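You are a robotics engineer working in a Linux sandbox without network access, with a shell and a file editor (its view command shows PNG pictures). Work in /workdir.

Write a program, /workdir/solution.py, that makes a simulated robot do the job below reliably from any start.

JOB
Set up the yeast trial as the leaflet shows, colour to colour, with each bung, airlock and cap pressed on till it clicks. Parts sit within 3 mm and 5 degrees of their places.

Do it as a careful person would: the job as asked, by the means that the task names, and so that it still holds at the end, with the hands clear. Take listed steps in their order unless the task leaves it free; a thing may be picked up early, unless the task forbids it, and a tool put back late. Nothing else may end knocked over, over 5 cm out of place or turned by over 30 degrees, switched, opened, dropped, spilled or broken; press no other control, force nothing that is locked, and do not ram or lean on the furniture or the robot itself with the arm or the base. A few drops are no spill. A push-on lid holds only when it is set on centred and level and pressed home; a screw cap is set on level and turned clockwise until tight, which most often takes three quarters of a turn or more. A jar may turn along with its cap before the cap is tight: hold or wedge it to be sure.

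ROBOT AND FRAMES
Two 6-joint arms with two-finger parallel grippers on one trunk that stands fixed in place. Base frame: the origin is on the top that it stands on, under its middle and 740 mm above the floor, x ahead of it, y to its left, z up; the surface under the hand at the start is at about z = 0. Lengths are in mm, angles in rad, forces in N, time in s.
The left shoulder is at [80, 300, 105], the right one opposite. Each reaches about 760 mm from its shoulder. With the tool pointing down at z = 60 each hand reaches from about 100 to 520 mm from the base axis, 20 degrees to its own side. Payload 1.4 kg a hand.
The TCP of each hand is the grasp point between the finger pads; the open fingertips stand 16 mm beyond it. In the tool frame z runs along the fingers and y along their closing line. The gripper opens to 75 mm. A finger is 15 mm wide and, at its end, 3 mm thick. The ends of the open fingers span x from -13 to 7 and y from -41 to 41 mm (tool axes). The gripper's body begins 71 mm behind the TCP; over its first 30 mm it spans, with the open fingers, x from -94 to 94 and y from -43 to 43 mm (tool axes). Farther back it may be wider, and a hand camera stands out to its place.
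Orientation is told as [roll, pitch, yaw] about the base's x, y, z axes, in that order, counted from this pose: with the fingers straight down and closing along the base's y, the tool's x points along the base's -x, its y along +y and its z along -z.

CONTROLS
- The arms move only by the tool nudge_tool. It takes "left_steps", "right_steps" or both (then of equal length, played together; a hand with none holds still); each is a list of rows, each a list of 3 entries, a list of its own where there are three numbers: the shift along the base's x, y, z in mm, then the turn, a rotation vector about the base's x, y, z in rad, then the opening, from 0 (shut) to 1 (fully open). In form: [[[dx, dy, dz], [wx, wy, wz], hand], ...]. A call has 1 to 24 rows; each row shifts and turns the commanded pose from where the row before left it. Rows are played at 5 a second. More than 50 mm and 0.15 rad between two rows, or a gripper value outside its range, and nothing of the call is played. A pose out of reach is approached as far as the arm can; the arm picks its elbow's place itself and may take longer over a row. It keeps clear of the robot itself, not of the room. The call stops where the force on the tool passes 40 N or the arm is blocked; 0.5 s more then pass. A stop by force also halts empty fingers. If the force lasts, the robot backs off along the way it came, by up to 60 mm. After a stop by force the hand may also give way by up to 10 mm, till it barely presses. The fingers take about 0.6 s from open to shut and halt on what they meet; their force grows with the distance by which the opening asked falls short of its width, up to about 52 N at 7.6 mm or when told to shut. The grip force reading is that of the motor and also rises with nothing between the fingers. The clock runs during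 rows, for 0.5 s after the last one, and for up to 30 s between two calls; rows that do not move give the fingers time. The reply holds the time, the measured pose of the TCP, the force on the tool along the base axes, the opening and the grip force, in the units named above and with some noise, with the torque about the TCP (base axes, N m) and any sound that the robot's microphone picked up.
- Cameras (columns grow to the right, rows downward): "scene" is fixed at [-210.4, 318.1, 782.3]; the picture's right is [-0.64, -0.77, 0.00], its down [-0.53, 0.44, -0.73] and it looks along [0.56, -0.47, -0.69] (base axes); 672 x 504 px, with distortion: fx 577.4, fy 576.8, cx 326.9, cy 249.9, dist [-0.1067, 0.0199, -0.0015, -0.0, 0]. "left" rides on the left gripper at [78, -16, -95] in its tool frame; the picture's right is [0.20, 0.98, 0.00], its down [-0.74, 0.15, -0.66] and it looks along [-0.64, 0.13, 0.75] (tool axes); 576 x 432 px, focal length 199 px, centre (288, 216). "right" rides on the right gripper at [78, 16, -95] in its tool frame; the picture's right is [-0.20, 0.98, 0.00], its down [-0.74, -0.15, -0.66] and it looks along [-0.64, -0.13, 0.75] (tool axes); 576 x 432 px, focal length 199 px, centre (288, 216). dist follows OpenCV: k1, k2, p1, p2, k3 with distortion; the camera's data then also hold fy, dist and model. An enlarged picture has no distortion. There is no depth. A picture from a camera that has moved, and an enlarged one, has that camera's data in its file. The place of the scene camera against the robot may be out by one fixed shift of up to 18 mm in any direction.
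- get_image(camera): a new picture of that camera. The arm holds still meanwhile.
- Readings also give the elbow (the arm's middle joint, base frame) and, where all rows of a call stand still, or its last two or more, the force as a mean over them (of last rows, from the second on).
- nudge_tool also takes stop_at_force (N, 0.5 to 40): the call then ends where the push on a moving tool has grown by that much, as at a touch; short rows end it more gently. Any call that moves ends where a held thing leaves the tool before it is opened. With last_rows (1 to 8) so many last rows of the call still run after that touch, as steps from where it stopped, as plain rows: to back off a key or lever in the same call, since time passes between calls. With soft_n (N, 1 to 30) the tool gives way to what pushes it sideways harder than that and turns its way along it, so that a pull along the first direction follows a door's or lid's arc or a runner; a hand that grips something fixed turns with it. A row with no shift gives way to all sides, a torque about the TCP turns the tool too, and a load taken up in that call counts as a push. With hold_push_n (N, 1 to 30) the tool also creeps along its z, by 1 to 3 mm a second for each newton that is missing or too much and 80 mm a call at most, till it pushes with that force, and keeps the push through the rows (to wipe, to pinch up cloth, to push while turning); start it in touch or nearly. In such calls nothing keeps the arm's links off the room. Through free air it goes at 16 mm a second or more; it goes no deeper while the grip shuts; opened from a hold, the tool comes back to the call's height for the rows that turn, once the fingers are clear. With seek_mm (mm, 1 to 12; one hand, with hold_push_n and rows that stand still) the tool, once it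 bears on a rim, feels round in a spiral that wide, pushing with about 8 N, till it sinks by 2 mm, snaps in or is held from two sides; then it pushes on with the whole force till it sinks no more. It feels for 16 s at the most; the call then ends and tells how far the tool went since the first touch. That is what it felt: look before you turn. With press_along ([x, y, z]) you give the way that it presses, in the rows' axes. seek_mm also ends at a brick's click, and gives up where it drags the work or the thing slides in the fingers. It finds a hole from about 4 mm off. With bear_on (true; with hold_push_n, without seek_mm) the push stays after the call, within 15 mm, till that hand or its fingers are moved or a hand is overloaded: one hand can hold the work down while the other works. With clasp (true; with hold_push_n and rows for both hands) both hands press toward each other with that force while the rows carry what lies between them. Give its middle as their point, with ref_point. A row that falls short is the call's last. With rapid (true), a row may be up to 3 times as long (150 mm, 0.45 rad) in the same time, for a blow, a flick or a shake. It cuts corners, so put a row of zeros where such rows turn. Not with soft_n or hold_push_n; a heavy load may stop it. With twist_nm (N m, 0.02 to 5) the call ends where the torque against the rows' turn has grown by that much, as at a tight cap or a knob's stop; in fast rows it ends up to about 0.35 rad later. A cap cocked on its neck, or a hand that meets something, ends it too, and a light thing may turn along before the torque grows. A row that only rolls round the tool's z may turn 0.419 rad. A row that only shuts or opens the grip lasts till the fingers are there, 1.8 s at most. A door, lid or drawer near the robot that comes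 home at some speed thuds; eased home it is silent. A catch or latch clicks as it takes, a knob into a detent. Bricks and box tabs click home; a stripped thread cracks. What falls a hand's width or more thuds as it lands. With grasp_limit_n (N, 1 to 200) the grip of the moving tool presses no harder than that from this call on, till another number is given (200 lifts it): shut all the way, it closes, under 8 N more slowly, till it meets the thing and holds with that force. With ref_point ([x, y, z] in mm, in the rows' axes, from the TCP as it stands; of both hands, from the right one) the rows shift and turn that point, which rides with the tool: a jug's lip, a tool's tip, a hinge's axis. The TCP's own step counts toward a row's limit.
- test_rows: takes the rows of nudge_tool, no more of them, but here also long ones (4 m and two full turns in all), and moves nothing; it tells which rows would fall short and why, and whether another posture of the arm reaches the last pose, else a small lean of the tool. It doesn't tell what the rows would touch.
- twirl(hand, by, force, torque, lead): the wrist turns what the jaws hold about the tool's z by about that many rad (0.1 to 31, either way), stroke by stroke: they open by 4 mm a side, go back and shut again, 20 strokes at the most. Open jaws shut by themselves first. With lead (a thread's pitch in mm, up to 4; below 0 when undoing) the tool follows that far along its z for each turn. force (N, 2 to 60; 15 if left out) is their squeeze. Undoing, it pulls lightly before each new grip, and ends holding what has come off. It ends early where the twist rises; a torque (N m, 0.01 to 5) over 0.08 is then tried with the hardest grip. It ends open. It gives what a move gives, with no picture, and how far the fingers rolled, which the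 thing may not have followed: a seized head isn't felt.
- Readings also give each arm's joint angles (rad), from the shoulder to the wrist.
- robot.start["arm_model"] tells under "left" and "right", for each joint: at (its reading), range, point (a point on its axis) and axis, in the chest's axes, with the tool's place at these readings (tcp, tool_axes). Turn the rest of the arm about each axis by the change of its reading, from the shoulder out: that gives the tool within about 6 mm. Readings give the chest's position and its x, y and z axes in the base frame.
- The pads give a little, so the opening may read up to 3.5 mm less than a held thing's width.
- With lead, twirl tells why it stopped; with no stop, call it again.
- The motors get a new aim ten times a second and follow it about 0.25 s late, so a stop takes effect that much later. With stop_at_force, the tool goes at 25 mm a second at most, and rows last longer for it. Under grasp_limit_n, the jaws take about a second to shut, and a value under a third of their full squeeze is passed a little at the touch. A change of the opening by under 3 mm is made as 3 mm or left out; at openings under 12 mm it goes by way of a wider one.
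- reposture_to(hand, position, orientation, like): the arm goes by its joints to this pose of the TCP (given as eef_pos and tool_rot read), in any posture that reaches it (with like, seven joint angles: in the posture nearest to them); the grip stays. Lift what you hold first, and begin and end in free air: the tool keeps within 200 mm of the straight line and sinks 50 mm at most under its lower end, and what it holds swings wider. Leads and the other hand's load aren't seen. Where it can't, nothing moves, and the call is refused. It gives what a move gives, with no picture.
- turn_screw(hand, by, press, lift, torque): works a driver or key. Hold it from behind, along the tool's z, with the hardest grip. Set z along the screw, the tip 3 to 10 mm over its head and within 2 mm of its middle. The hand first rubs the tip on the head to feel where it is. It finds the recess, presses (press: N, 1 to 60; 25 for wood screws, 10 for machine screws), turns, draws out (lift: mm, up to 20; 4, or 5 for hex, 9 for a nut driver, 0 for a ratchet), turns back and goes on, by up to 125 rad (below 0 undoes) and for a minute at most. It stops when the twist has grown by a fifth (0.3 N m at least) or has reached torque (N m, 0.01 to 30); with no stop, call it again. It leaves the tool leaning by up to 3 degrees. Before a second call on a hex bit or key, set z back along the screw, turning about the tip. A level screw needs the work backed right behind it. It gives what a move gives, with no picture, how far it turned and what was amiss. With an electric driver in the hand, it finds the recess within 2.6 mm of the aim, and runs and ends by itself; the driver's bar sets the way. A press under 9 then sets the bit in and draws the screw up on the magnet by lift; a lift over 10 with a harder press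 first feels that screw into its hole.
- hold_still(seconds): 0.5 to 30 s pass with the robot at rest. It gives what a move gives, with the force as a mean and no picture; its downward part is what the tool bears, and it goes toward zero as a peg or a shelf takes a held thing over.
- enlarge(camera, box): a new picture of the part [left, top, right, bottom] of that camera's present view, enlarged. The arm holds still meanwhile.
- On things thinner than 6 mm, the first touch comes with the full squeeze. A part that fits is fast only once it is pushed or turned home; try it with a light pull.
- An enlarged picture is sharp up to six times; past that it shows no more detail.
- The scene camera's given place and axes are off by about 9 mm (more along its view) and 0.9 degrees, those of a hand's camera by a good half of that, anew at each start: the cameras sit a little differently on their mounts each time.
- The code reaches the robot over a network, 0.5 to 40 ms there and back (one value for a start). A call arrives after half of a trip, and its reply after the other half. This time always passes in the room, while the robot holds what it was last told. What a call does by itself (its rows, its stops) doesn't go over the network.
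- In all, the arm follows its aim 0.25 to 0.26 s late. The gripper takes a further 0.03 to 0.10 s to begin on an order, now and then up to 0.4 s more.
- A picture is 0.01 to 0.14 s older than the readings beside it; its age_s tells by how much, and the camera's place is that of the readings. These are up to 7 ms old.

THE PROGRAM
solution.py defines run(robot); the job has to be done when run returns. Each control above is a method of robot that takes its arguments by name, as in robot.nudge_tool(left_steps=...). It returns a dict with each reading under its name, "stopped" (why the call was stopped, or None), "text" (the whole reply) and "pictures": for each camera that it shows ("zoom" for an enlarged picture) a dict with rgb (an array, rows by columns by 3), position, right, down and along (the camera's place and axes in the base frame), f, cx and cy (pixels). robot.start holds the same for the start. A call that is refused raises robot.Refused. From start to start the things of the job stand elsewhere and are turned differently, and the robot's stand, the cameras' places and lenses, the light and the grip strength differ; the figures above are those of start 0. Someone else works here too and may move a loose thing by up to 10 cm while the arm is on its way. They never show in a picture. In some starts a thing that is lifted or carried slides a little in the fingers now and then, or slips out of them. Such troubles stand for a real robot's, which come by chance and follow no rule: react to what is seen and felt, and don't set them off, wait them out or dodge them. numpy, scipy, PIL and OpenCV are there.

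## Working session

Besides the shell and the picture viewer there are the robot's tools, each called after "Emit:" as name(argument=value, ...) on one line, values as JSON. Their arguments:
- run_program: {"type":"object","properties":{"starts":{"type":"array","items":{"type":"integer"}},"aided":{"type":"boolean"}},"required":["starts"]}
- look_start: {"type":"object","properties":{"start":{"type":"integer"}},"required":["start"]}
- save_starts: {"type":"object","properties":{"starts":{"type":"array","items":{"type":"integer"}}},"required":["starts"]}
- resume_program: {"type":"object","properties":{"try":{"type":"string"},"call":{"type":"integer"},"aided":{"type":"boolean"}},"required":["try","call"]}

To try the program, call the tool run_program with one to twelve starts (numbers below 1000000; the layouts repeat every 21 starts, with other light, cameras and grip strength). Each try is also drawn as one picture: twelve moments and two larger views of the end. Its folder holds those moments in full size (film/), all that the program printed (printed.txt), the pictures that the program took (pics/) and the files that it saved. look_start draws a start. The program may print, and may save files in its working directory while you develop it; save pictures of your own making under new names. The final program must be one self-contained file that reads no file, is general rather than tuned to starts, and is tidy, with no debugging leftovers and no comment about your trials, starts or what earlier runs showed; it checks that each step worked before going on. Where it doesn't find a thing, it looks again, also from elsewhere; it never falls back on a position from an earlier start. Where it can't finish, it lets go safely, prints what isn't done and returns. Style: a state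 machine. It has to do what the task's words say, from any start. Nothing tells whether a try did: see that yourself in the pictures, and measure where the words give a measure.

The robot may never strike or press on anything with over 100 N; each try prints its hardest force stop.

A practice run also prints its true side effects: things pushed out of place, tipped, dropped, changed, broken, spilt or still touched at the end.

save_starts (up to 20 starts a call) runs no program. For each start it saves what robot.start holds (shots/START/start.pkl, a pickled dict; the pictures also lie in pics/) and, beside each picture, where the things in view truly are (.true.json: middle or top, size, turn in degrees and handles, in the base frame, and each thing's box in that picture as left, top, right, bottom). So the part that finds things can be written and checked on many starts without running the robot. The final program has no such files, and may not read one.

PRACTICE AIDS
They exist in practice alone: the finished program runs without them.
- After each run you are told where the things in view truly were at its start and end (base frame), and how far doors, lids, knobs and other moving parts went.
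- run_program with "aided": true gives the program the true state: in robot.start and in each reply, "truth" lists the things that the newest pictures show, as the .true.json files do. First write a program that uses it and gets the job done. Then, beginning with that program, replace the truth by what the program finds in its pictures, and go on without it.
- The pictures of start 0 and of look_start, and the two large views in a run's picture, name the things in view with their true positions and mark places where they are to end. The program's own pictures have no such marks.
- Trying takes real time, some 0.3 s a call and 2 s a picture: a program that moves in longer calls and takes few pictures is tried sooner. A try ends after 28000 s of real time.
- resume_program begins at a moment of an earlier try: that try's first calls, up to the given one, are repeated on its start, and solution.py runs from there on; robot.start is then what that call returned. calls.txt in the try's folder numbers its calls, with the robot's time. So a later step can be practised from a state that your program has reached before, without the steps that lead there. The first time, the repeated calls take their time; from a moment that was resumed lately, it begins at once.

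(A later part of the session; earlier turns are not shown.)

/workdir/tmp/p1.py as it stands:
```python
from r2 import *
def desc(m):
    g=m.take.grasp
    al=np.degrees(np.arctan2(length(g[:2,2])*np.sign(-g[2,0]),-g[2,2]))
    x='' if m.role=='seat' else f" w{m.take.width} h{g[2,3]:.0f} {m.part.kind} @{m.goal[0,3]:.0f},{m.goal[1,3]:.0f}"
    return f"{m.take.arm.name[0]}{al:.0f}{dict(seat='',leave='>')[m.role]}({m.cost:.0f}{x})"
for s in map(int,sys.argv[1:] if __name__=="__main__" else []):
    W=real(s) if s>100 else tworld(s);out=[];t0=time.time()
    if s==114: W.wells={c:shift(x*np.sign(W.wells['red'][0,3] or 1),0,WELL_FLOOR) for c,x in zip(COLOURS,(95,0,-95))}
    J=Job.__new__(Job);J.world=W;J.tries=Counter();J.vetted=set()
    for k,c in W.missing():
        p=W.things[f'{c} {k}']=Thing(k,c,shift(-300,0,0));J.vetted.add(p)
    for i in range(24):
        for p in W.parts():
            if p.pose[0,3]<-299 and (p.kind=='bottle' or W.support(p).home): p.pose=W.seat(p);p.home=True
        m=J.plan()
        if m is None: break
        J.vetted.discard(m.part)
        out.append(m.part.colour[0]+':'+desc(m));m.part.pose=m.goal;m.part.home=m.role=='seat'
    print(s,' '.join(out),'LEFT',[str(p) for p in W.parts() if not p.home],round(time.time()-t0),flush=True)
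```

Emit:
run_program(starts=[155,157,161,165,168,176,179,187,191,195,198,205], aided=true)

```text
start 155: the program ran to its end; ended at 1414 s after 1019 calls; force stops 0; side effects: none; picture: runs/040_start155/film.png
truly, at the start (base frame, mm): red trial bottle middle [164.0, 26.0, 64.0], turned -115.0 degrees; yellow trial bottle middle [-3.0, 165.0, 64.0], turned -108.0 degrees; blue trial bottle middle [357.0, -39.0, 64.0], turned 169.0 degrees; red bung middle [80.0, -75.0, 14.0], turned -41.0 degrees; red airlock middle [498.0, 200.0, 17.0], turned 139.0 degrees; red dust cap middle [755.0, 243.0, 8.0], turned -24.0 degrees; yellow bung middle [250.0, -140.0, 14.0], turned 160.0 degrees; yellow airlock middle [716.0, -58.0, 17.0], turned 124.0 degrees; yellow dust cap middle [473.0, -41.0, 8.0], turned -65.0 degrees; blue bung middle [333.0, 226.0, 14.0], turned 130.0 degrees; blue airlock middle [415.0, -131.0, 17.0], turned -22.0 degrees; blue dust cap middle [572.0, -34.0, 8.0], turned -148.0 degrees; leaflet middle [403.0, 374.0, 133.0], turned 1.0 degrees; airlock stand middle [690.0, 150.0, 14.0], turned 0.0 degrees
truly, at the end (base frame, mm): red trial bottle middle [306.0, 69.0, 72.0], turned -171.0 degrees; yellow trial bottle middle [401.0, 69.0, 72.0], turned 142.0 degrees; blue trial bottle middle [494.0, 69.0, 72.0], turned 123.0 degrees; red bung middle [306.0, 69.0, 136.0], turned -171.0 degrees; red airlock middle [306.0, 69.0, 170.0], turned 166.0 degrees; red dust cap middle [306.0, 70.0, 211.0], turned -53.0 degrees; yellow bung middle [401.0, 69.0, 136.0], turned 142.0 degrees; yellow airlock middle [401.0, 69.0, 170.0], turned 108.0 degrees; yellow dust cap middle [401.0, 69.0, 211.0], turned -95.0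 degrees; blue bung middle [494.0, 69.0, 136.0], turned 33.0 degrees; blue airlock middle [495.0, 69.0, 170.0], turned 85.0 degrees; blue dust cap middle [495.0, 69.0, 211.0], turned 39.0 degrees; leaflet middle [403.0, 374.0, 133.0], turned 1.0 degrees
GRIP: the fingers missed the yellow airlock
The yeast trial is set up.
home 12 snaps 9 troubles 1 calls 1019 t 1414.0

start 157: the program ran to its end; ended at 932 s after 817 calls; force stops 0; side effects: none; picture: runs/040_start157/film.png
truly, at the start (base frame, mm): red trial bottle middle [491.0, -70.0, 64.0], turned -23.0 degrees; yellow trial bottle middle [407.0, 65.0, 64.0], turned 142.0 degrees; blue trial bottle middle [209.0, -161.0, 64.0], turned -105.0 degrees; red bung middle [363.0, 197.0, 14.0], turned 11.0 degrees; red airlock middle [302.0, -344.0, 17.0], turned 115.0 degrees; red dust cap middle [309.0, -559.0, 8.0], turned 111.0 degrees; yellow bung middle [511.0, -150.0, 14.0], turned 45.0 degrees; yellow airlock middle [397.0, -663.0, 17.0], turned 85.0 degrees; yellow dust cap middle [201.0, -243.0, 8.0], turned 40.0 degrees; blue bung middle [484.0, 60.0, 14.0], turned 14.0 degrees; blue airlock middle [536.0, -469.0, 17.0], turned -107.0 degrees; blue dust cap middle [165.0, -376.0, 8.0], turned 36.0 degrees; airlock stand middle [450.0, -490.0, 14.0], turned -90.0 degrees
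truly, at the end (base frame, mm): red trial bottle middle [370.0, -104.0, 72.0], turned -77.0 degrees; yellow trial bottle middle [371.0, -199.0, 72.0], turned -14.0 degrees; blue trial bottle middle [369.0, -294.0, 72.0], turned -158.0 degrees; red bung middle [370.0, -104.0, 136.0], turned -77.0 degrees; red airlock middle [370.0, -104.0, 170.0], turned 170.0 degrees; red dust cap middle [370.0, -104.0, 211.0], turned 159.0 degrees; yellow bung middle [371.0, -199.0, 136.0], turned -104.0 degrees; yellow airlock middle [371.0, -199.0, 170.0], turned 158.0 degrees; yellow dust cap middle [371.0, -198.0, 211.0], turned 106.0 degrees; blue bung middle [369.0, -294.0, 136.0], turned -68.0 degrees; blue airlock middle [369.0, -294.0, 170.0], turned -125.0 degrees; blue dust cap middle [369.0, -294.0, 211.0], turned -10.0 degrees
The yeast trial is set up.
home 12 snaps 9 troubles 0 calls 817 t 931.7

start 161: the program ran to its end; ended at 1163 s after 1038 calls; force stops 0; side effects: none; picture: runs/040_start161/film.png
truly, at the start (base frame, mm): red trial bottle middle [296.0, -161.0, 64.0], turned 119.0 degrees; yellow trial bottle middle [655.0, 77.0, 64.0], turned 174.0 degrees; blue trial bottle middle [534.0, 64.0, 64.0], turned 16.0 degrees; red bung middle [249.0, 87.0, 14.0], turned -175.0 degrees; red airlock middle [517.0, -496.0, 17.0], turned 91.0 degrees; red dust cap middle [383.0, -691.0, 8.0], turned -47.0 degrees; yellow bung middle [368.0, 51.0, 14.0], turned -174.0 degrees; yellow airlock middle [203.0, -571.0, 17.0], turned 147.0 degrees; yellow dust cap middle [111.0, -434.0, 8.0], turned -124.0 degrees; blue bung middle [391.0, 172.0, 14.0], turned 131.0 degrees; blue airlock middle [228.0, -286.0, 17.0], turned 118.0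 degrees; blue dust cap middle [492.0, -248.0, 8.0], turned 13.0 degrees; airlock stand middle [450.0, -490.0, 14.0], turned -90.0 degrees; leaflet middle [657.0, -204.0, 133.0], turned -85.0 degrees
truly, at the end (base frame, mm): red trial bottle middle [369.0, -104.0, 72.0], turned 107.0 degrees; yellow trial bottle middle [368.0, -198.0, 72.0], turned 43.0 degrees; blue trial bottle middle [369.0, -297.0, 72.0], turned -43.0 degrees; red bung middle [369.0, -104.0, 136.0], turned 107.0 degrees; red airlock middle [369.0, -104.0, 170.0], turned 173.0 degrees; red dust cap middle [369.0, -104.0, 211.0], turned 42.0 degrees; yellow bung middle [368.0, -198.0, 136.0], turned -47.0 degrees; yellow airlock middle [368.0, -198.0, 170.0], turned 167.0 degrees; yellow dust cap middle [368.0, -199.0, 211.0], turned -95.0 degrees; blue bung middle [369.0, -297.0, 136.0], turned 47.0 degrees; blue airlock middle [369.0, -297.0, 170.0], turned -54.0 degrees; blue dust cap middle [369.0, -297.0, 211.0], turned -43.0 degrees; airlock stand middle [450.0, -490.0, 14.0], turned -90.0 degrees
CARRY: the yellow bung cannot be put there the way it is held
RELEASE: the right arm would fall short
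APPROACH: the blue airlock is not where it was
The yeast trial is set up.
home 12 snaps 9 troubles 3 calls 1038 t 1162.7

start 165: the program ran to its end; ended at 1243 s after 984 calls; force stops 0; side effects: none; picture: runs/040_start165/film.png
truly, at the start (base frame, mm): red trial bottle middle [127.0, -14.0, 64.0], turned -71.0 degrees; yellow trial bottle middle [476.0, -152.0, 64.0], turned 176.0 degrees; blue trial bottle middle [143.0, -203.0, 64.0], turned 121.0 degrees; red bung middle [213.0, 74.0, 14.0], turned 80.0 degrees; red airlock middle [345.0, -417.0, 17.0], turned -128.0 degrees; red dust cap middle [156.0, -597.0, 8.0], turned -176.0 degrees; yellow bung middle [226.0, -192.0, 14.0], turned 17.0 degrees; yellow airlock middle [375.0, -283.0, 40.0], turned 16.0 degrees; yellow dust cap middle [238.0, -600.0, 8.0], turned 96.0 degrees; blue bung middle [594.0, -4.0, 14.0], turned 172.0 degrees; blue airlock middle [401.0, -637.0, 17.0], turned -16.0 degrees; blue dust cap middle [258.0, -342.0, 8.0], turned -62.0 degrees; leaflet middle [623.0, -280.0, 133.0], turned -90.0 degrees; airlock stand middle [450.0, -490.0, 14.0], turned -90.0 degrees
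truly, at the end (base frame, mm): red trial bottle middle [371.0, -104.0, 72.0], turned -100.0 degrees; yellow trial bottle middle [371.0, -199.0, 72.0], turned -176.0 degrees; blue trial bottle middle [369.0, -294.0, 72.0], turned 154.0 degrees; red bung middle [371.0, -104.0, 136.0], turned -10.0 degrees; red airlock middle [371.0, -104.0, 170.0], turned 152.0 degrees; red dust cap middle [371.0, -104.0, 211.0], turned -124.0 degrees; yellow bung middle [371.0, -199.0, 136.0], turned 4.0 degrees; yellow airlock middle [371.0, -199.0, 170.0], turned 9.0 degrees; yellow dust cap middle [371.0, -199.0, 211.0], turned 125.0 degrees; blue bung middle [369.0, -294.0, 136.0], turned -26.0 degrees; blue airlock middle [369.0, -294.0, 170.0], turned -123.0 degrees; blue dust cap middle [369.0, -294.0, 211.0], turned -115.0 degrees
The yeast trial is set up.
home 12 snaps 9 troubles 0 calls 984 t 1243.1

start 168: the program ran to its end; ended at 1087 s after 926 calls; force stops 0; side effects: none; picture: runs/040_start168/film.png
truly, at the start (base frame, mm): red trial bottle middle [459.0, -103.0, 64.0], turned -155.0 degrees; yellow trial bottle middle [185.0, -106.0, 64.0], turned 137.0 degrees; blue trial bottle middle [488.0, 103.0, 64.0], turned 128.0 degrees; red bung middle [247.0, 100.0, 14.0], turned 168.0 degrees; red airlock middle [212.0, -272.0, 17.0], turned -2.0 degrees; red dust cap middle [480.0, -287.0, 8.0], turned -167.0 degrees; yellow bung middle [656.0, 113.0, 14.0], turned -74.0 degrees; yellow airlock middle [251.0, -398.0, 17.0], turned -98.0 degrees; yellow dust cap middle [516.0, -564.0, 8.0], turned 90.0 degrees; blue bung middle [485.0, 15.0, 14.0], turned -36.0 degrees; blue airlock middle [125.0, -527.0, 17.0], turned -154.0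 degrees; airlock stand middle [450.0, -490.0, 14.0], turned -90.0 degrees; leaflet middle [657.0, -184.0, 133.0], turned -84.0 degrees
truly, at the end (base frame, mm): red trial bottle middle [370.0, -103.0, 72.0], turned -165.0 degrees; yellow trial bottle middle [369.0, -200.0, 72.0], turned 74.0 degrees; blue trial bottle middle [371.0, -294.0, 72.0], turned 67.0 degrees; red bung middle [370.0, -103.0, 136.0], turned 105.0 degrees; red airlock middle [370.0, -103.0, 170.0], turned -161.0 degrees; red dust cap middle [370.0, -103.0, 211.0], turned 168.0 degrees; yellow bung middle [369.0, -200.0, 136.0], turned -106.0 degrees; yellow airlock middle [369.0, -200.0, 170.0], turned 159.0 degrees; yellow dust cap middle [368.0, -200.0, 211.0], turned 132.0 degrees; blue bung middle [371.0, -294.0, 136.0], turned -113.0 degrees; blue airlock middle [371.0, -294.0, 170.0], turned 144.0 degrees; blue dust cap middle [371.0, -294.0, 211.0], turned -47.0 degrees; airlock stand middle [450.0, -490.0, 14.0], turned -90.0 degrees
GRIP: the fingers missed the blue cap
GRIP: the fingers missed the blue cap
APPROACH: the blue cap is not where it was
The yeast trial is set up.
home 12 snaps 9 troubles 3 calls 926 t 1086.9

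start 176: the program ran to its end; ended at 1132 s after 898 calls; force stops 0; side effects: none; picture: runs/040_start176/film.png
truly, at the start (base frame, mm): red trial bottle middle [164.0, 26.0, 64.0], turned -115.0 degrees; yellow trial bottle middle [-3.0, 165.0, 64.0], turned -108.0 degrees; blue trial bottle middle [357.0, -39.0, 64.0], turned 169.0 degrees; red bung middle [80.0, -75.0, 14.0], turned -41.0 degrees; red airlock middle [498.0, 200.0, 17.0], turned 139.0 degrees; red dust cap middle [755.0, 243.0, 8.0], turned -24.0 degrees; yellow bung middle [250.0, -140.0, 14.0], turned 160.0 degrees; yellow airlock middle [716.0, -58.0, 17.0], turned 124.0 degrees; yellow dust cap middle [473.0, -41.0, 8.0], turned -65.0 degrees; blue bung middle [333.0, 226.0, 14.0], turned 130.0 degrees; blue airlock middle [415.0, -131.0, 17.0], turned -22.0 degrees; blue dust cap middle [572.0, -34.0, 8.0], turned -148.0 degrees; leaflet middle [403.0, 374.0, 133.0], turned 1.0 degrees; airlock stand middle [690.0, 150.0, 14.0], turned 0.0 degrees
truly, at the end (base frame, mm): red trial bottle middle [306.0, 70.0, 72.0], turned -173.0 degrees; yellow trial bottle middle [400.0, 71.0, 72.0], turned 145.0 degrees; blue trial bottle middle [496.0, 69.0, 72.0], turned 126.0 degrees; red bung middle [306.0, 70.0, 136.0], turned -173.0 degrees; red airlock middle [306.0, 70.0, 170.0], turned 167.0 degrees; red dust cap middle [306.0, 70.0, 211.0], turned 3.0 degrees; yellow bung middle [400.0, 71.0, 136.0], turned 145.0 degrees; yellow airlock middle [399.0, 71.0, 170.0], turned -128.0 degrees; yellow dust cap middle [399.0, 72.0, 211.0], turned -70.0 degrees; blue bung middle [496.0, 69.0, 136.0], turned 36.0 degrees; blue airlock middle [496.0, 70.0, 170.0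], turned 91.0 degrees; blue dust cap middle [496.0, 70.0, 211.0], turned 159.0 degrees; leaflet middle [403.0, 374.0, 133.0], turned 1.0 degrees
The yeast trial is set up.
home 12 snaps 9 troubles 0 calls 898 t 1131.8

start 179: the program ran to its end; ended at 1112 s after 887 calls; force stops 0; side effects: none; picture: runs/040_start179/film.png
truly, at the start (base frame, mm): red trial bottle middle [411.0, 103.0, 64.0], turned -49.0 degrees; yellow trial bottle middle [214.0, -253.0, 64.0], turned -119.0 degrees; blue trial bottle middle [276.0, 204.0, 64.0], turned 60.0 degrees; red bung middle [136.0, 6.0, 14.0], turned -28.0 degrees; red airlock middle [491.0, -28.0, 17.0], turned 167.0 degrees; red dust cap middle [285.0, -198.0, 8.0], turned 100.0 degrees; yellow bung middle [388.0, -290.0, 14.0], turned -139.0 degrees; yellow airlock middle [563.0, -135.0, 17.0], turned 111.0 degrees; yellow dust cap middle [607.0, -67.0, 8.0], turned -158.0 degrees; blue bung middle [194.0, 138.0, 14.0], turned 139.0 degrees; blue airlock middle [757.0, -342.0, 17.0], turned -155.0 degrees; blue dust cap middle [605.0, -311.0, 8.0], turned 84.0 degrees; airlock stand middle [665.0, -240.0, 14.0], turned -45.0 degrees; leaflet middle [618.0, 123.0, 133.0], turned -45.0 degrees
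truly, at the end (base frame, mm): red trial bottle middle [335.0, -25.0, 72.0], turned -114.0 degrees; yellow trial bottle middle [403.0, -90.0, 72.0], turned -66.0 degrees; blue trial bottle middle [471.0, -158.0, 72.0], turned -50.0 degrees; red bung middle [335.0, -25.0, 136.0], turned -114.0 degrees; red airlock middle [335.0, -25.0, 170.0], turned 169.0 degrees; red dust cap middle [335.0, -25.0, 211.0], turned 59.0 degrees; yellow bung middle [403.0, -90.0, 136.0], turned -156.0 degrees; yellow airlock middle [403.0, -90.0, 170.0], turned 3.0 degrees; yellow dust cap middle [404.0, -90.0, 211.0], turned -148.0 degrees; blue bung middle [471.0, -158.0, 136.0], turned 40.0 degrees; blue airlock middle [471.0, -158.0, 170.0], turned 61.0 degrees; blue dust cap middle [471.0, -158.0, 211.0], turned 109.0 degrees
The yeast trial is set up.
home 12 snaps 9 troubles 0 calls 887 t 1112.1

start 187: the program ran to its end; ended at 1251 s after 975 calls; force stops 0; side effects: none; picture: runs/040_start187/film.png
truly, at the start (base frame, mm): red trial bottle middle [174.0, -89.0, 64.0], turned -171.0 degrees; yellow trial bottle middle [248.0, 101.0, 64.0], turned -1.0 degrees; blue trial bottle middle [331.0, -146.0, 64.0], turned -176.0 degrees; red bung middle [240.0, 330.0, 14.0], turned -25.0 degrees; red airlock middle [556.0, -289.0, 17.0], turned 136.0 degrees; red dust cap middle [704.0, -171.0, 8.0], turned -92.0 degrees; yellow bung middle [48.0, 87.0, 14.0], turned 145.0 degrees; yellow airlock middle [781.0, -328.0, 17.0], turned 6.0 degrees; yellow dust cap middle [457.0, -404.0, 8.0], turned 53.0 degrees; blue bung middle [344.0, 74.0, 14.0], turned -144.0 degrees; blue airlock middle [391.0, -242.0, 17.0], turned 37.0 degrees; blue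 dust cap middle [356.0, -375.0, 8.0], turned -8.0 degrees; airlock stand middle [665.0, -240.0, 14.0], turned -45.0 degrees; leaflet middle [509.0, 120.0, 133.0], turned -42.0 degrees
truly, at the end (base frame, mm): red trial bottle middle [337.0, -24.0, 72.0], turned -140.0 degrees; yellow trial bottle middle [405.0, -92.0, 72.0], turned -38.0 degrees; blue trial bottle middle [470.0, -160.0, 72.0], turned 133.0 degrees; red bung middle [337.0, -24.0, 136.0], turned -50.0 degrees; red airlock middle [337.0, -24.0, 170.0], turned 164.0 degrees; red dust cap middle [337.0, -24.0, 211.0], turned -52.0 degrees; yellow bung middle [405.0, -92.0, 136.0], turned 52.0 degrees; yellow airlock middle [405.0, -92.0, 170.0], turned -77.0 degrees; yellow dust cap middle [405.0, -92.0, 211.0], turned 93.0 degrees; blue bung middle [470.0, -160.0, 136.0], turned 133.0 degrees; blue airlock middle [470.0, -160.0, 170.0], turned -102.0 degrees; blue dust cap middle [470.0, -160.0, 211.0], turned -29.0 degrees
GRIP: the right arm cannot reach there
CARRY: the yellow airlock cannot be put there the way it is held
APPROACH: the yellow bung is not where it was
LINE_UP: the yellow bung is not to be seen
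The yeast trial is set up.
home 12 snaps 9 troubles 4 calls 975 t 1250.6

start 191: the program ran to its end; ended at 981 s after 838 calls; force stops 0; side effects: none; picture: runs/040_start191/film.png
truly, at the start (base frame, mm): red trial bottle middle [456.0, -10.0, 64.0], turned -45.0 degrees; yellow trial bottle middle [250.0, -185.0, 64.0], turned 119.0 degrees; blue trial bottle middle [214.0, -46.0, 64.0], turned 63.0 degrees; red bung middle [326.0, 342.0, 14.0], turned -154.0 degrees; red airlock middle [196.0, -400.0, 17.0], turned -99.0 degrees; red dust cap middle [574.0, -419.0, 8.0], turned 177.0 degrees; yellow bung middle [151.0, 36.0, 14.0], turned 180.0 degrees; yellow airlock middle [517.0, -249.0, 17.0], turned -86.0 degrees; yellow dust cap middle [341.0, -312.0, 8.0], turned 80.0 degrees; blue bung middle [456.0, 152.0, 14.0], turned -135.0 degrees; blue airlock middle [489.0, -135.0, 17.0], turned 29.0 degrees; blue dust cap middle [317.0, -436.0, 8.0], turned 72.0 degrees; airlock stand middle [450.0, -390.0, 14.0], turned -90.0 degrees; leaflet middle [676.0, -121.0, 133.0], turned -90.0 degrees
truly, at the end (base frame, mm): red trial bottle middle [371.0, -4.0, 72.0], turned -153.0 degrees; yellow trial bottle middle [370.0, -99.0, 72.0], turned 107.0 degrees; blue trial bottle middle [370.0, -196.0, 72.0], turned 8.0 degrees; red bung middle [371.0, -4.0, 136.0], turned 117.0 degrees; red airlock middle [371.0, -4.0, 170.0], turned 176.0 degrees; red dust cap middle [371.0, -4.0, 211.0], turned -127.0 degrees; yellow bung middle [370.0, -99.0, 136.0], turned 107.0 degrees; yellow airlock middle [370.0, -99.0, 170.0], turned -179.0 degrees; yellow dust cap middle [370.0, -99.0, 211.0], turned 44.0 degrees; blue bung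 middle [370.0, -196.0, 136.0], turned -172.0 degrees; blue airlock middle [370.0, -196.0, 170.0], turned 139.0 degrees; blue dust cap middle [370.0, -196.0, 211.0], turned 60.0 degrees
LIFT: the blue bung did not come away
The yeast trial is set up.
home 12 snaps 9 troubles 1 calls 838 t 981.0

start 195: the program ran to its end; ended at 1463 s after 1166 calls; force stops 0; side effects: none; picture: runs/040_start195/film.png
truly, at the start (base frame, mm): red trial bottle middle [380.0, 233.0, 64.0], turned -47.0 degrees; yellow trial bottle middle [489.0, -40.0, 64.0], turned 38.0 degrees; blue trial bottle middle [285.0, -210.0, 64.0], turned -128.0 degrees; red bung middle [293.0, 156.0, 14.0], turned -103.0 degrees; red airlock middle [472.0, -157.0, 17.0], turned -73.0 degrees; red dust cap middle [443.0, -360.0, 8.0], turned -112.0 degrees; yellow bung middle [268.0, 53.0, 14.0], turned -156.0 degrees; yellow airlock middle [476.0, -230.0, 17.0], turned 132.0 degrees; yellow dust cap middle [509.0, -306.0, 8.0], turned -106.0 degrees; blue bung middle [168.0, 24.0, 14.0], turned 111.0 degrees; blue airlock middle [349.0, -634.0, 17.0], turned -65.0 degrees; blue dust cap middle [300.0, -445.0, 8.0], turned -63.0 degrees; airlock stand middle [450.0, -490.0, 14.0], turned -90.0 degrees; leaflet middle [666.0, -93.0, 133.0], turned -85.0 degrees
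truly, at the end (base frame, mm): red trial bottle middle [368.0, -103.0, 72.0], turned 136.0 degrees; yellow trial bottle middle [371.0, -199.0, 72.0], turned 21.0 degrees; blue trial bottle middle [371.0, -293.0, 72.0], turned 170.0 degrees; red bung middle [368.0, -103.0, 136.0], turned 136.0 degrees; red airlock middle [368.0, -103.0, 170.0], turned 145.0 degrees; red dust cap middle [368.0, -103.0, 211.0], turned 173.0 degrees; yellow bung middle [371.0, -199.0, 136.0], turned 111.0 degrees; yellow airlock middle [371.0, -199.0, 170.0], turned 149.0 degrees; yellow dust cap middle [371.0, -199.0, 211.0], turned -125.0 degrees; blue bung middle [371.0, -293.0, 136.0], turned -10.0 degrees; blue airlock middle [371.0, -293.0, 170.0], turned -125.0 degrees; blue dust cap middle [371.0, -293.0, 211.0], turned 16.0 degrees
GRIP: the fingers missed the red cap
GRIP: the fingers missed the red cap
GRIP: the fingers missed the red cap
GRIP: the fingers missed the red cap
GRIP: the fingers missed the red cap
The yeast trial is set up.
home 12 snaps 9 troubles 5 calls 1166 t 1462.7

start 198: the program ran to its end; ended at 889 s after 745 calls; force stops 0; side effects: none; picture: runs/040_start198/film.png
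truly, at the start (base frame, mm): red trial bottle middle [381.0, -60.0, 64.0], turned 131.0 degrees; yellow trial bottle middle [182.0, 54.0, 64.0], turned 79.0 degrees; blue trial bottle middle [286.0, 25.0, 64.0], turned -83.0 degrees; red bung middle [312.0, 190.0, 14.0], turned 150.0 degrees; red airlock middle [469.0, -102.0, 17.0], turned 123.0 degrees; red dust cap middle [366.0, -349.0, 8.0], turned 132.0 degrees; yellow bung middle [62.0, 93.0, 14.0], turned 122.0 degrees; yellow airlock middle [282.0, -446.0, 17.0], turned 62.0 degrees; yellow dust cap middle [270.0, -269.0, 8.0], turned 25.0 degrees; blue bung middle [225.0, -174.0, 14.0], turned 109.0 degrees; blue airlock middle [442.0, -161.0, 17.0], turned -24.0 degrees; blue dust cap middle [561.0, -507.0, 8.0], turned -105.0 degrees; airlock stand middle [594.0, -311.0, 14.0], turned -45.0 degrees; leaflet middle [550.0, 27.0, 133.0], turned -48.0 degrees
truly, at the end (base frame, mm): red trial bottle middle [265.0, -95.0, 72.0], turned 140.0 degrees; yellow trial bottle middle [331.0, -163.0, 72.0], turned -7.0 degrees; blue trial bottle middle [400.0, -229.0, 72.0], turned 166.0 degrees; red bung middle [265.0, -95.0, 136.0], turned 50.0 degrees; red airlock middle [265.0, -95.0, 170.0], turned -179.0 degrees; red dust cap middle [265.0, -95.0, 211.0], turned 121.0 degrees; yellow bung middle [331.0, -163.0, 136.0], turned 173.0 degrees; yellow airlock middle [331.0, -163.0, 170.0], turned -111.0 degrees; yellow dust cap middle [331.0, -163.0, 211.0], turned -27.0 degrees; blue bung middle [400.0, -229.0, 136.0], turned -14.0 degrees; blue airlock middle [400.0, -229.0, 170.0], turned -119.0 degrees; blue dust cap middle [400.0, -229.0, 211.0], turned -73.0 degrees
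The yeast trial is set up.
home 12 snaps 9 troubles 0 calls 745 t 889.0

start 205: the program ran to its end; ended at 1370 s after 1101 calls; force stops 0; side effects: none; picture: runs/040_start205/film.png
truly, at the start (base frame, mm): red trial bottle middle [342.0, 35.0, 64.0], turned 129.0 degrees; yellow trial bottle middle [495.0, -104.0, 64.0], turned -126.0 degrees; blue trial bottle middle [399.0, 141.0, 64.0], turned -30.0 degrees; red bung middle [231.0, -128.0, 14.0], turned -173.0 degrees; red airlock middle [511.0, -320.0, 17.0], turned 72.0 degrees; red dust cap middle [317.0, -533.0, 8.0], turned 109.0 degrees; yellow bung middle [214.0, 76.0, 14.0], turned -39.0 degrees; yellow airlock middle [487.0, -196.0, 17.0], turned -9.0 degrees; yellow dust cap middle [590.0, -504.0, 8.0], turned 94.0 degrees; blue bung middle [531.0, 21.0, 14.0], turned -149.0 degrees; blue airlock middle [531.0, -478.0, 17.0], turned 88.0 degrees; blue dust cap middle [302.0, -207.0, 8.0], turned 63.0 degrees; airlock stand middle [450.0, -490.0, 14.0], turned -90.0 degrees; leaflet middle [674.0, -200.0, 133.0], turned -90.0 degrees
truly, at the end (base frame, mm): red trial bottle middle [369.0, -103.0, 72.0], turned -161.0 degrees; yellow trial bottle middle [369.0, -200.0, 72.0], turned -137.0 degrees; blue trial bottle middle [371.0, -294.0, 72.0], turned -145.0 degrees; red bung middle [369.0, -103.0, 136.0], turned 109.0 degrees; red airlock middle [369.0, -103.0, 170.0], turned 175.0 degrees; red dust cap middle [369.0, -103.0, 211.0], turned -108.0 degrees; yellow bung middle [369.0, -200.0, 136.0], turned -137.0 degrees; yellow airlock middle [369.0, -200.0, 170.0], turned 52.0 degrees; yellow dust cap middle [368.0, -200.0, 211.0], turned 130.0 degrees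; blue bung middle [371.0, -294.0, 136.0], turned 125.0 degrees; blue airlock middle [372.0, -294.0, 170.0], turned -171.0 degrees; blue dust cap middle [372.0, -293.0, 211.0], turned 85.0 degrees; airlock stand middle [450.0, -490.0, 14.0], turned -90.0 degrees
APPROACH: the yellow airlock is not where it was
CARRY: the left arm was stopped on its way
APPROACH: the red bottle is not where it was
The yeast trial is set up.
home 12 snaps 9 troubles 3 calls 1101 t 1370.1
```

```bash
cd /workdir; pgrep -af mc.py; wc -l tmp/mc1.txt; grep -v ^OK tmp/mc1.txt | head -30; wc -l m/*.py; cat build.py
```

```text
500 tmp/mc1.txt
FAIL 19 True red cap [ 815. -177.    8.] [ 0. -0.  1.]  6
FAIL 19 True yellow airlock [ 853. -265.   15.] [-1.   0.2  0. ]  275
FAIL 8 True red cap [834. 310.   8.] [0. 0. 1.]  4
FAIL 19 True red cap [ 775. -140.    8.] [ 0. -0.  1.]  4
   104 m/a_head.py
   213 m/b_arm.py
   157 m/c_things.py
   171 m/d_view.py
   123 m/da_wire.py
   148 m/e_calib.py
   221 m/f_find.py
   199 m/g_plan.py
   186 m/h_robot.py
    89 m/i_survey.py
   260 m/j_grasp.py
   461 m/k_job.py
  2332 total
"""build.py [final] extra...  -> solution.py (or lib.py)"""
import sys,glob,re
args=sys.argv[1:]
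src=''.join(open(f).read() for f in sorted(glob.glob('/workdir/m/[a-y]*_*.py')))
open('/workdir/lib.py','w').write(src)
if args and args[0]=='final':
    src='\n'.join(l for l in src.split('\n') if not l.rstrip().endswith('# DEV')).rstrip()+'\n'
    open('/workdir/solution.py','w').write(src)
elif args:
    open('/workdir/solution.py','w').write(src+''.join(open(a).read() for a in args))
```

```bash
cd /workdir; cat m/a_head.py m/b_arm.py
```

```text
"""Set up the yeast trial: bottles into the rack, then bungs, airlocks and dust caps.

The hand cameras survey the table and calibrate both arms. A state machine then takes the
parts one at a time: it plans a grasp, looks, grips, looks again, sets the part on its seat,
presses it home and checks the result.
"""
import itertools
import re
from collections import Counter
from contextlib import suppress
from copy import copy
from dataclasses import dataclass, replace
from enum import Enum, auto

import cv2
import numpy as np
from scipy import sparse
from scipy.ndimage import gaussian_filter1d, grey_opening, maximum_filter1d
from scipy.sparse.csgraph import connected_components
from scipy.spatial.distance import cdist
from scipy.spatial.transform import Rotation

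DEG = np.pi / 180
UP = np.array([0.0, 0.0, 1.0])


class Trouble(Exception):
    """A step did not go as it should."""


class Barred(Trouble):
    """A move was not made, because the robot would not have played it to its end."""


# ---------------------------------------------------------------- rigid motions

def shift(*xyz):
    pose = np.eye(4)
    pose[:3, 3] = np.ravel(xyz)
    return pose


def turn(axis, angle):
    """Turns about axis 0, 1 or 2, for one angle or an array of them."""
    angle = np.asarray(angle, float)
    pose = np.tile(np.eye(4), angle.shape + (1, 1))
    i, j = (axis + 1) % 3, (axis + 2) % 3
    pose[..., i, i] = pose[..., j, j] = np.cos(angle)
    pose[..., j, i], pose[..., i, j] = np.sin(angle), -np.sin(angle)
    return pose


def motion(step):
    """The pose of a shift step[:3] and a rotation vector step[3:]."""
    pose = shift(step[:3])
    pose[:3, :3] = Rotation.from_rotvec(step[3:]).as_matrix()
    return pose


def moved(pose, step):
    """The pose shifted, and turned about its own origin, along the base's axes."""
    result = motion(step)
    result[:3, :3] = result[:3, :3] @ pose[:3, :3]
    result[:3, 3] += pose[:3, 3]
    return result


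def difference(start, end):
    """The step that moved() needs to get from start to end."""
    rotation = end[..., :3, :3] @ np.swapaxes(start[..., :3, :3], -1, -2)
    return np.concatenate([end[..., :3, 3] - start[..., :3, 3],
                           Rotation.from_matrix(rotation).as_rotvec()], -1)


def apply(pose, points):
    return points @ np.swapaxes(pose[..., :3, :3], -1, -2) + pose[..., None, :3, 3]


def inverse(pose):
    return np.linalg.inv(pose)


def length(vectors):
    return np.linalg.norm(vectors, axis=-1)


def unit(vectors):
    return vectors / np.maximum(length(vectors), 1e-9)[..., None]


def upended(axis):
    """A rotation that takes z to the given direction."""
    return turn(2, np.arctan2(axis[1], axis[0])) @ turn(1, np.arccos(np.clip(axis[2], -1, 1)))


def lean(pose):
    """The angle between a pose's z and the vertical."""
    return np.arccos(np.clip(pose[..., 2, 2], -1, 1))


def respun(pose, like):
    """The pose turned about its own z, till it is as near as it can be to another."""
    m = pose[:3, :3].T @ like[:3, :3]
    return pose @ turn(2, np.arctan2(m[1, 0] - m[0, 1], m[0, 0] + m[1, 1]))

# ---------------------------------------------------------------- the arms

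LOWER = np.array([-2.58, -1.536, -1.25, -1.536, -1.536, -2.059])
UPPER = np.array([2.58, 2.059, 1.4835, 1.536, 1.536, 2.059])
JOINT_AXES = (2, 1, 1, 1, 2, 0)
JOINT_PLACES = [shift(p) for p in
                ((0, 0, 0), (20, 0, 0), (0, 0, 264), (245, 0, 60), (74, 0, 0), (0, 0, 0))]
FLANGE = shift(166.25, 0, -44) @ turn(1, np.pi / 2)
FINGERS_DOWN = turn(1, np.pi)
MASSES = ((1, 1.5, (0, 0, 132)), (2, 1.0, (122, 0, 30)), (3, 0.45, (74, 0, 0)),
          (4, 0.4, (20, 0, 0)), (5, 0.78, (74, 0, -12)))
JOINT_STIFFNESS = np.array([400, 350, 500, 13.5, 13.5, 13.5])  # N m / rad
DRAG = np.array([0.14, 0.22, 0.2, 0.65, 0.6, 0.6]) * DEG  # how far each joint trails its command
BACKLASH = DRAG * (1, 0, 0, 0, 0, 0)  # the part of this that the readings do not show
STRAIGHT = -55 * DEG  # from here on the elbow is so straight that a pose hardly tells its angle
ELBOW_FLEX = np.array([0, -0.49, 1, -0.51, 0, 0])  # the motion that a pose then does not show
OPEN = 75.0

# How a real arm differs from its readings: usual value and spread of each parameter.
OFFSETS, STAND, MOUNT, SOFTNESS, PLAY = (slice(0, 6), slice(6, 12), slice(12, 18),
                                         slice(18, 24), 24)
FLAW_USUAL = np.r_[np.array([0, 0, -0.6, 1.3, 0, 0]) * DEG, 5, 1.5, -4, -0.15 * DEG, -1.2 * DEG, 0,
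                   np.zeros(6), np.array([0, 0.045, 0.11, 0.15, 0.7, 0.7]) * DEG, 0.25 * DEG]
FLAW_SPREAD = np.r_[np.array([0.7, 0.8, 0.8, 2.5, 2, 3]) * DEG, 7, 4, 2, 0.3 * DEG, 0.5 * DEG, 1e-5,
                    6, 6, 6, np.full(3, 0.5 * DEG),
                    np.array([1e-3, 0.02, 0.05, 0.15, 0.3, 0.3]) * DEG, 0.1 * DEG]


def chain(angles):
    """The frames of the six links and of the tool, in the frame of the arm's foot."""
    frames, frame = [], np.eye(4)
    for joint, (axis, place) in enumerate(zip(JOINT_AXES, JOINT_PLACES)):
        frame = frame @ place @ turn(axis, angles[..., joint])
        frames.append(frame)
    return np.stack(frames + [frame @ FLANGE], -3)


def unchain(tool):
    """The joint angles for tool poses in the frame of the arm's foot; NaN out of reach."""
    wrist = tool @ inverse(FLANGE)
    x, y, z = (wrist[..., k, 3] for k in range(3))
    swing = np.arctan2(y, x)
    m = turn(2, -swing) @ wrist
    pitch = np.arctan2(-m[..., 2, 0], m[..., 0, 0])
    out, up = np.hypot(x, y) - 20 - 74 * np.cos(pitch), z + 74 * np.sin(pitch)
    upper, fore, span = 264.0, np.hypot(245, 60), np.hypot(out, up)
    with np.errstate(invalid='ignore'):
        rise = np.arctan2(up, out) + np.arccos((upper**2 + span**2 - fore**2) / (2 * upper * span))
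    shoulder = np.pi / 2 - rise
    elbow = (np.arctan2(60, 245) - shoulder
             - np.arctan2(up - upper * np.sin(rise), out - upper * np.cos(rise)))
    return np.stack([swing, shoulder, elbow, pitch - shoulder - elbow,
                     np.arcsin(np.clip(m[..., 1, 0], -1, 1)),
                     np.arctan2(-m[..., 1, 2], m[..., 1, 1])], -1)


def joint_torques(frames, point, force):
    """The torques (N m) that a force at a point puts on the six joints."""
    axes = np.stack([frames[..., j, :3, axis] for j, axis in enumerate(JOINT_AXES)], -2)
    levers = point[..., None, :] - frames[..., :6, :3, 3]
    return (axes * np.cross(levers, force)).sum(-1) / 1000


def load_torques(angles, push, gravity=9.81):
    """The torques of the arm's weight, and of what the tool meets as it pushes down."""
    frames = chain(angles)
    forces = [(link, -gravity * mass, centre) for link, mass, centre in MASSES] + [(6, push, (0, 0, 0))]
    return sum(joint_torques(frames, (frames[..., link, :, :] @ np.r_[centre, 1])[..., :3], force * UP)
               * (np.arange(6) <= link) for link, force, centre in forces if force)


def yielding(angles, push):
    """How far the motors give way as the tool pushes down with this force."""
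    return load_torques(angles, push, 0) / JOINT_STIFFNESS


def leeway(angles):
    """How far the nearest joint is from its stop; the wrist bends less far on a stretched arm."""
    room = np.minimum(angles - LOWER, UPPER - angles)
    room[..., 3] -= 0.45 * np.maximum(-0.7 - angles[..., 2], 0)
    return np.nan_to_num(room.min(-1), nan=-1.0)


def row_of_balls(start, end, radius, count):
    return [(*p, radius) for p in np.linspace(start, end, count)]


def finger_balls():
    """Balls (x, y, z, r) that fill one finger whose pad lies in the plane y = 0."""
    balls = []
    for z in (14.5, 9, 3, -4, -12, -21, -31, -42, -55):
        back = np.interp(z, (-50, -43, -30, -7, 16), (-95, -68, -48, -25, -5))
        r = np.interp(z, (-52, -30, -10, 16), (24, 14, 7, 3)) / 2
        count = int((7 - back) / (6 + r)) + 2
        balls += row_of_balls((back + r, r, z), (7 - r, r, z), r, count)
    edges = row_of_balls((3, 8, -22), (3, 25, -56), 5, 4) + row_of_balls((3, 4, -22), (3, 4, -56), 4, 4)
    return np.array(balls + edges)


FINGER = finger_balls()
PALM = np.array([ball for y in (-33, -11, 11, 33)
                 for ball in row_of_balls((-86, y, -75), (-4, y, -75), 13, 5)]
                + row_of_balls((-44, 0, -100), (-44, 0, -180), 31, 4) + [(-83, 0, -96, 18)])
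LINKS = {1: np.array(row_of_balls((0, 0, 115), (0, 0, 215), 42, 3)),
         2: np.array(row_of_balls((0, 0, 5), (55, 0, 55), 54, 2)
                     + row_of_balls((100, 0, 60), (210, 0, 60), 33, 4)
                     + row_of_balls((55, 0, 13), (245, 0, 60), 42, 6)),
         3: np.array([(10, 0, 45, 34), (45, 0, 65, 34), (74, 0, 55, 35), (74, 0, 85, 35)])}
WRIST = len(LINKS[1]) + len(LINKS[2])  # the number of the wrist's first ball
# The balls that the robot keeps its hand out of, round the arm's foot and round its upper arm.
FOOT = np.array(row_of_balls((-5, 0, -105), (-5, 0, -25), 68, 4))
UPPER_ARM = np.array(row_of_balls((0, 0, 0), (0, 0, 264), 58, 7) + [(0, 0, 0, 69)])


class Arm:
    """One arm: its calibrated model and what is known of its present state."""

    def __init__(self, name, start):
        self.name, self.side = name, 1 if name == 'left' else -1
        self.foot = shift(60, 300 * self.side, 105)
        self.rest = np.array([1.1 * self.side, -0.3, -0.25, 1.0, 0.0, 0.0])
        self.flaws = FLAW_USUAL.copy()
        self.level = np.eye(4)
        self.white = np.ones(3)
        self.held = self.grasp = None
        self.barred = []            # postures that the robot has declined to take
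        self.push = 0.0             # the force with which it is told to push down
        self.heading = np.zeros(6)  # from -1 to 1: which way the command strains at each joint
        self.update(start)
        self.aim, self.opening = self.reading, OPEN
        self.mount = inverse(self.reading) @ camera_pose(start['pictures'][name])

    def update(self, reply):
        roll, pitch, yaw = reply[self.name + '_tool_rot']
        self.reading = (shift(reply[self.name + '_eef_pos']) @ turn(2, yaw) @ turn(1, pitch)
                        @ turn(0, roll) @ FINGERS_DOWN)
        self.angles = self.motor_angles(self.reading) - BACKLASH * self.heading
        self.width = reply[self.name + '_grip_width']
        self.force = np.array(reply.get(self.name + '_mean force', reply[self.name + '_ft_force']))
        if self.held:
            self.held.pose = self.tool() @ inverse(self.grasp)

    def motor_angles(self, reading):
        return unchain(inverse(self.foot) @ reading)

    def motor_pose(self, angles):
        return self.foot @ chain(angles)[..., 6, :, :]

    def stand(self, flaws):
        return self.level @ self.foot @ motion(flaws[STAND])

    def sag(self, angles, flaws):
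        torques = load_torques(angles, self.push)
        sag = flaws[OFFSETS] + flaws[SOFTNESS] * torques
        sag[..., 1] += flaws[PLAY] * np.tanh(torques[..., 1] / 0.4)
        return sag

    def frames(self, angles, flaws=None):
        """The true frames of the links and the tool at these motor angles."""
        flaws = self.flaws if flaws is None else flaws
        return self.stand(flaws) @ chain(angles + self.sag(angles, flaws))

    def tool(self, angles=None):
        return self.frames(self.angles if angles is None else angles)[..., 6, :, :]

    def camera(self, angles, flaws=None):
        flaws = self.flaws if flaws is None else flaws
        return self.frames(angles, flaws)[..., 6, :, :] @ self.mount @ motion(flaws[MOUNT])

    def solve(self, tool):
        """The motor angles that bring the tool to these true poses."""
        true = unchain(inverse(self.stand(self.flaws)) @ tool)
        return true - self.sag(true - self.sag(true, self.flaws), self.flaws)

    def lag(self):
        """How far the joints trail their commands."""
        lag = np.nan_to_num(self.motor_angles(self.aim) - self.angles)
        return lag - lag[2] * ELBOW_FLEX * (self.angles[2] < STRAIGHT)

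    def command(self, reading):
        change = np.nan_to_num(self.motor_angles(reading) - self.motor_angles(self.aim))
        self.aim, self.heading = reading, np.clip(self.heading + change / DRAG, -1, 1)

    def rows(self, steps):
        return {self.name + '_steps': [[step[:3].tolist(), step[3:].tolist(), self.opening / OPEN]
                                       for step in steps]}

    def hand_balls(self, opening):
        fingers = [(FINGER + (0, opening / 2, 0, 0)) * (1, side, 1, 1) for side in (1, -1)]
        camera = row_of_balls((0, 0, -120), (64, -14 * self.side, -118), 14, 4)
        return np.vstack([*fingers, PALM, camera, (84, -16 * self.side, -110, 22)])

    def balls(self, angles, opening):
        """Centres and radii of balls that fill the arm, from the shoulder to the hand."""
        frames = self.frames(angles)
        groups = {**LINKS, 6: self.hand_balls(opening)}
        centres = [apply(frames[..., link, :, :], group[:, :3]) for link, group in groups.items()]
        return np.concatenate(centres, -2), np.vstack(list(groups.values()))[:, 3]

    def own_gap(self, angles, centres, radii):
        """For each posture, the narrowest gap from these balls to the arm's foot and upper arm."""
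        links = ((self.foot, FOOT), (self.frames(angles)[:, 1], UPPER_ARM))
        return np.min([(length(centres[:, :, None] - apply(frame, group[:, :3])[..., None, :, :])
                        - radii[:, None] - group[:, 3]).min((1, 2)) for frame, group in links], 0)


def camera_pose(picture):
    pose = shift(picture['position'])
    axes = np.array([picture[key] for key in ('right', 'down', 'along')]).T
    pose[:3, :3] = Rotation.from_matrix(axes).as_matrix()
    return pose
```

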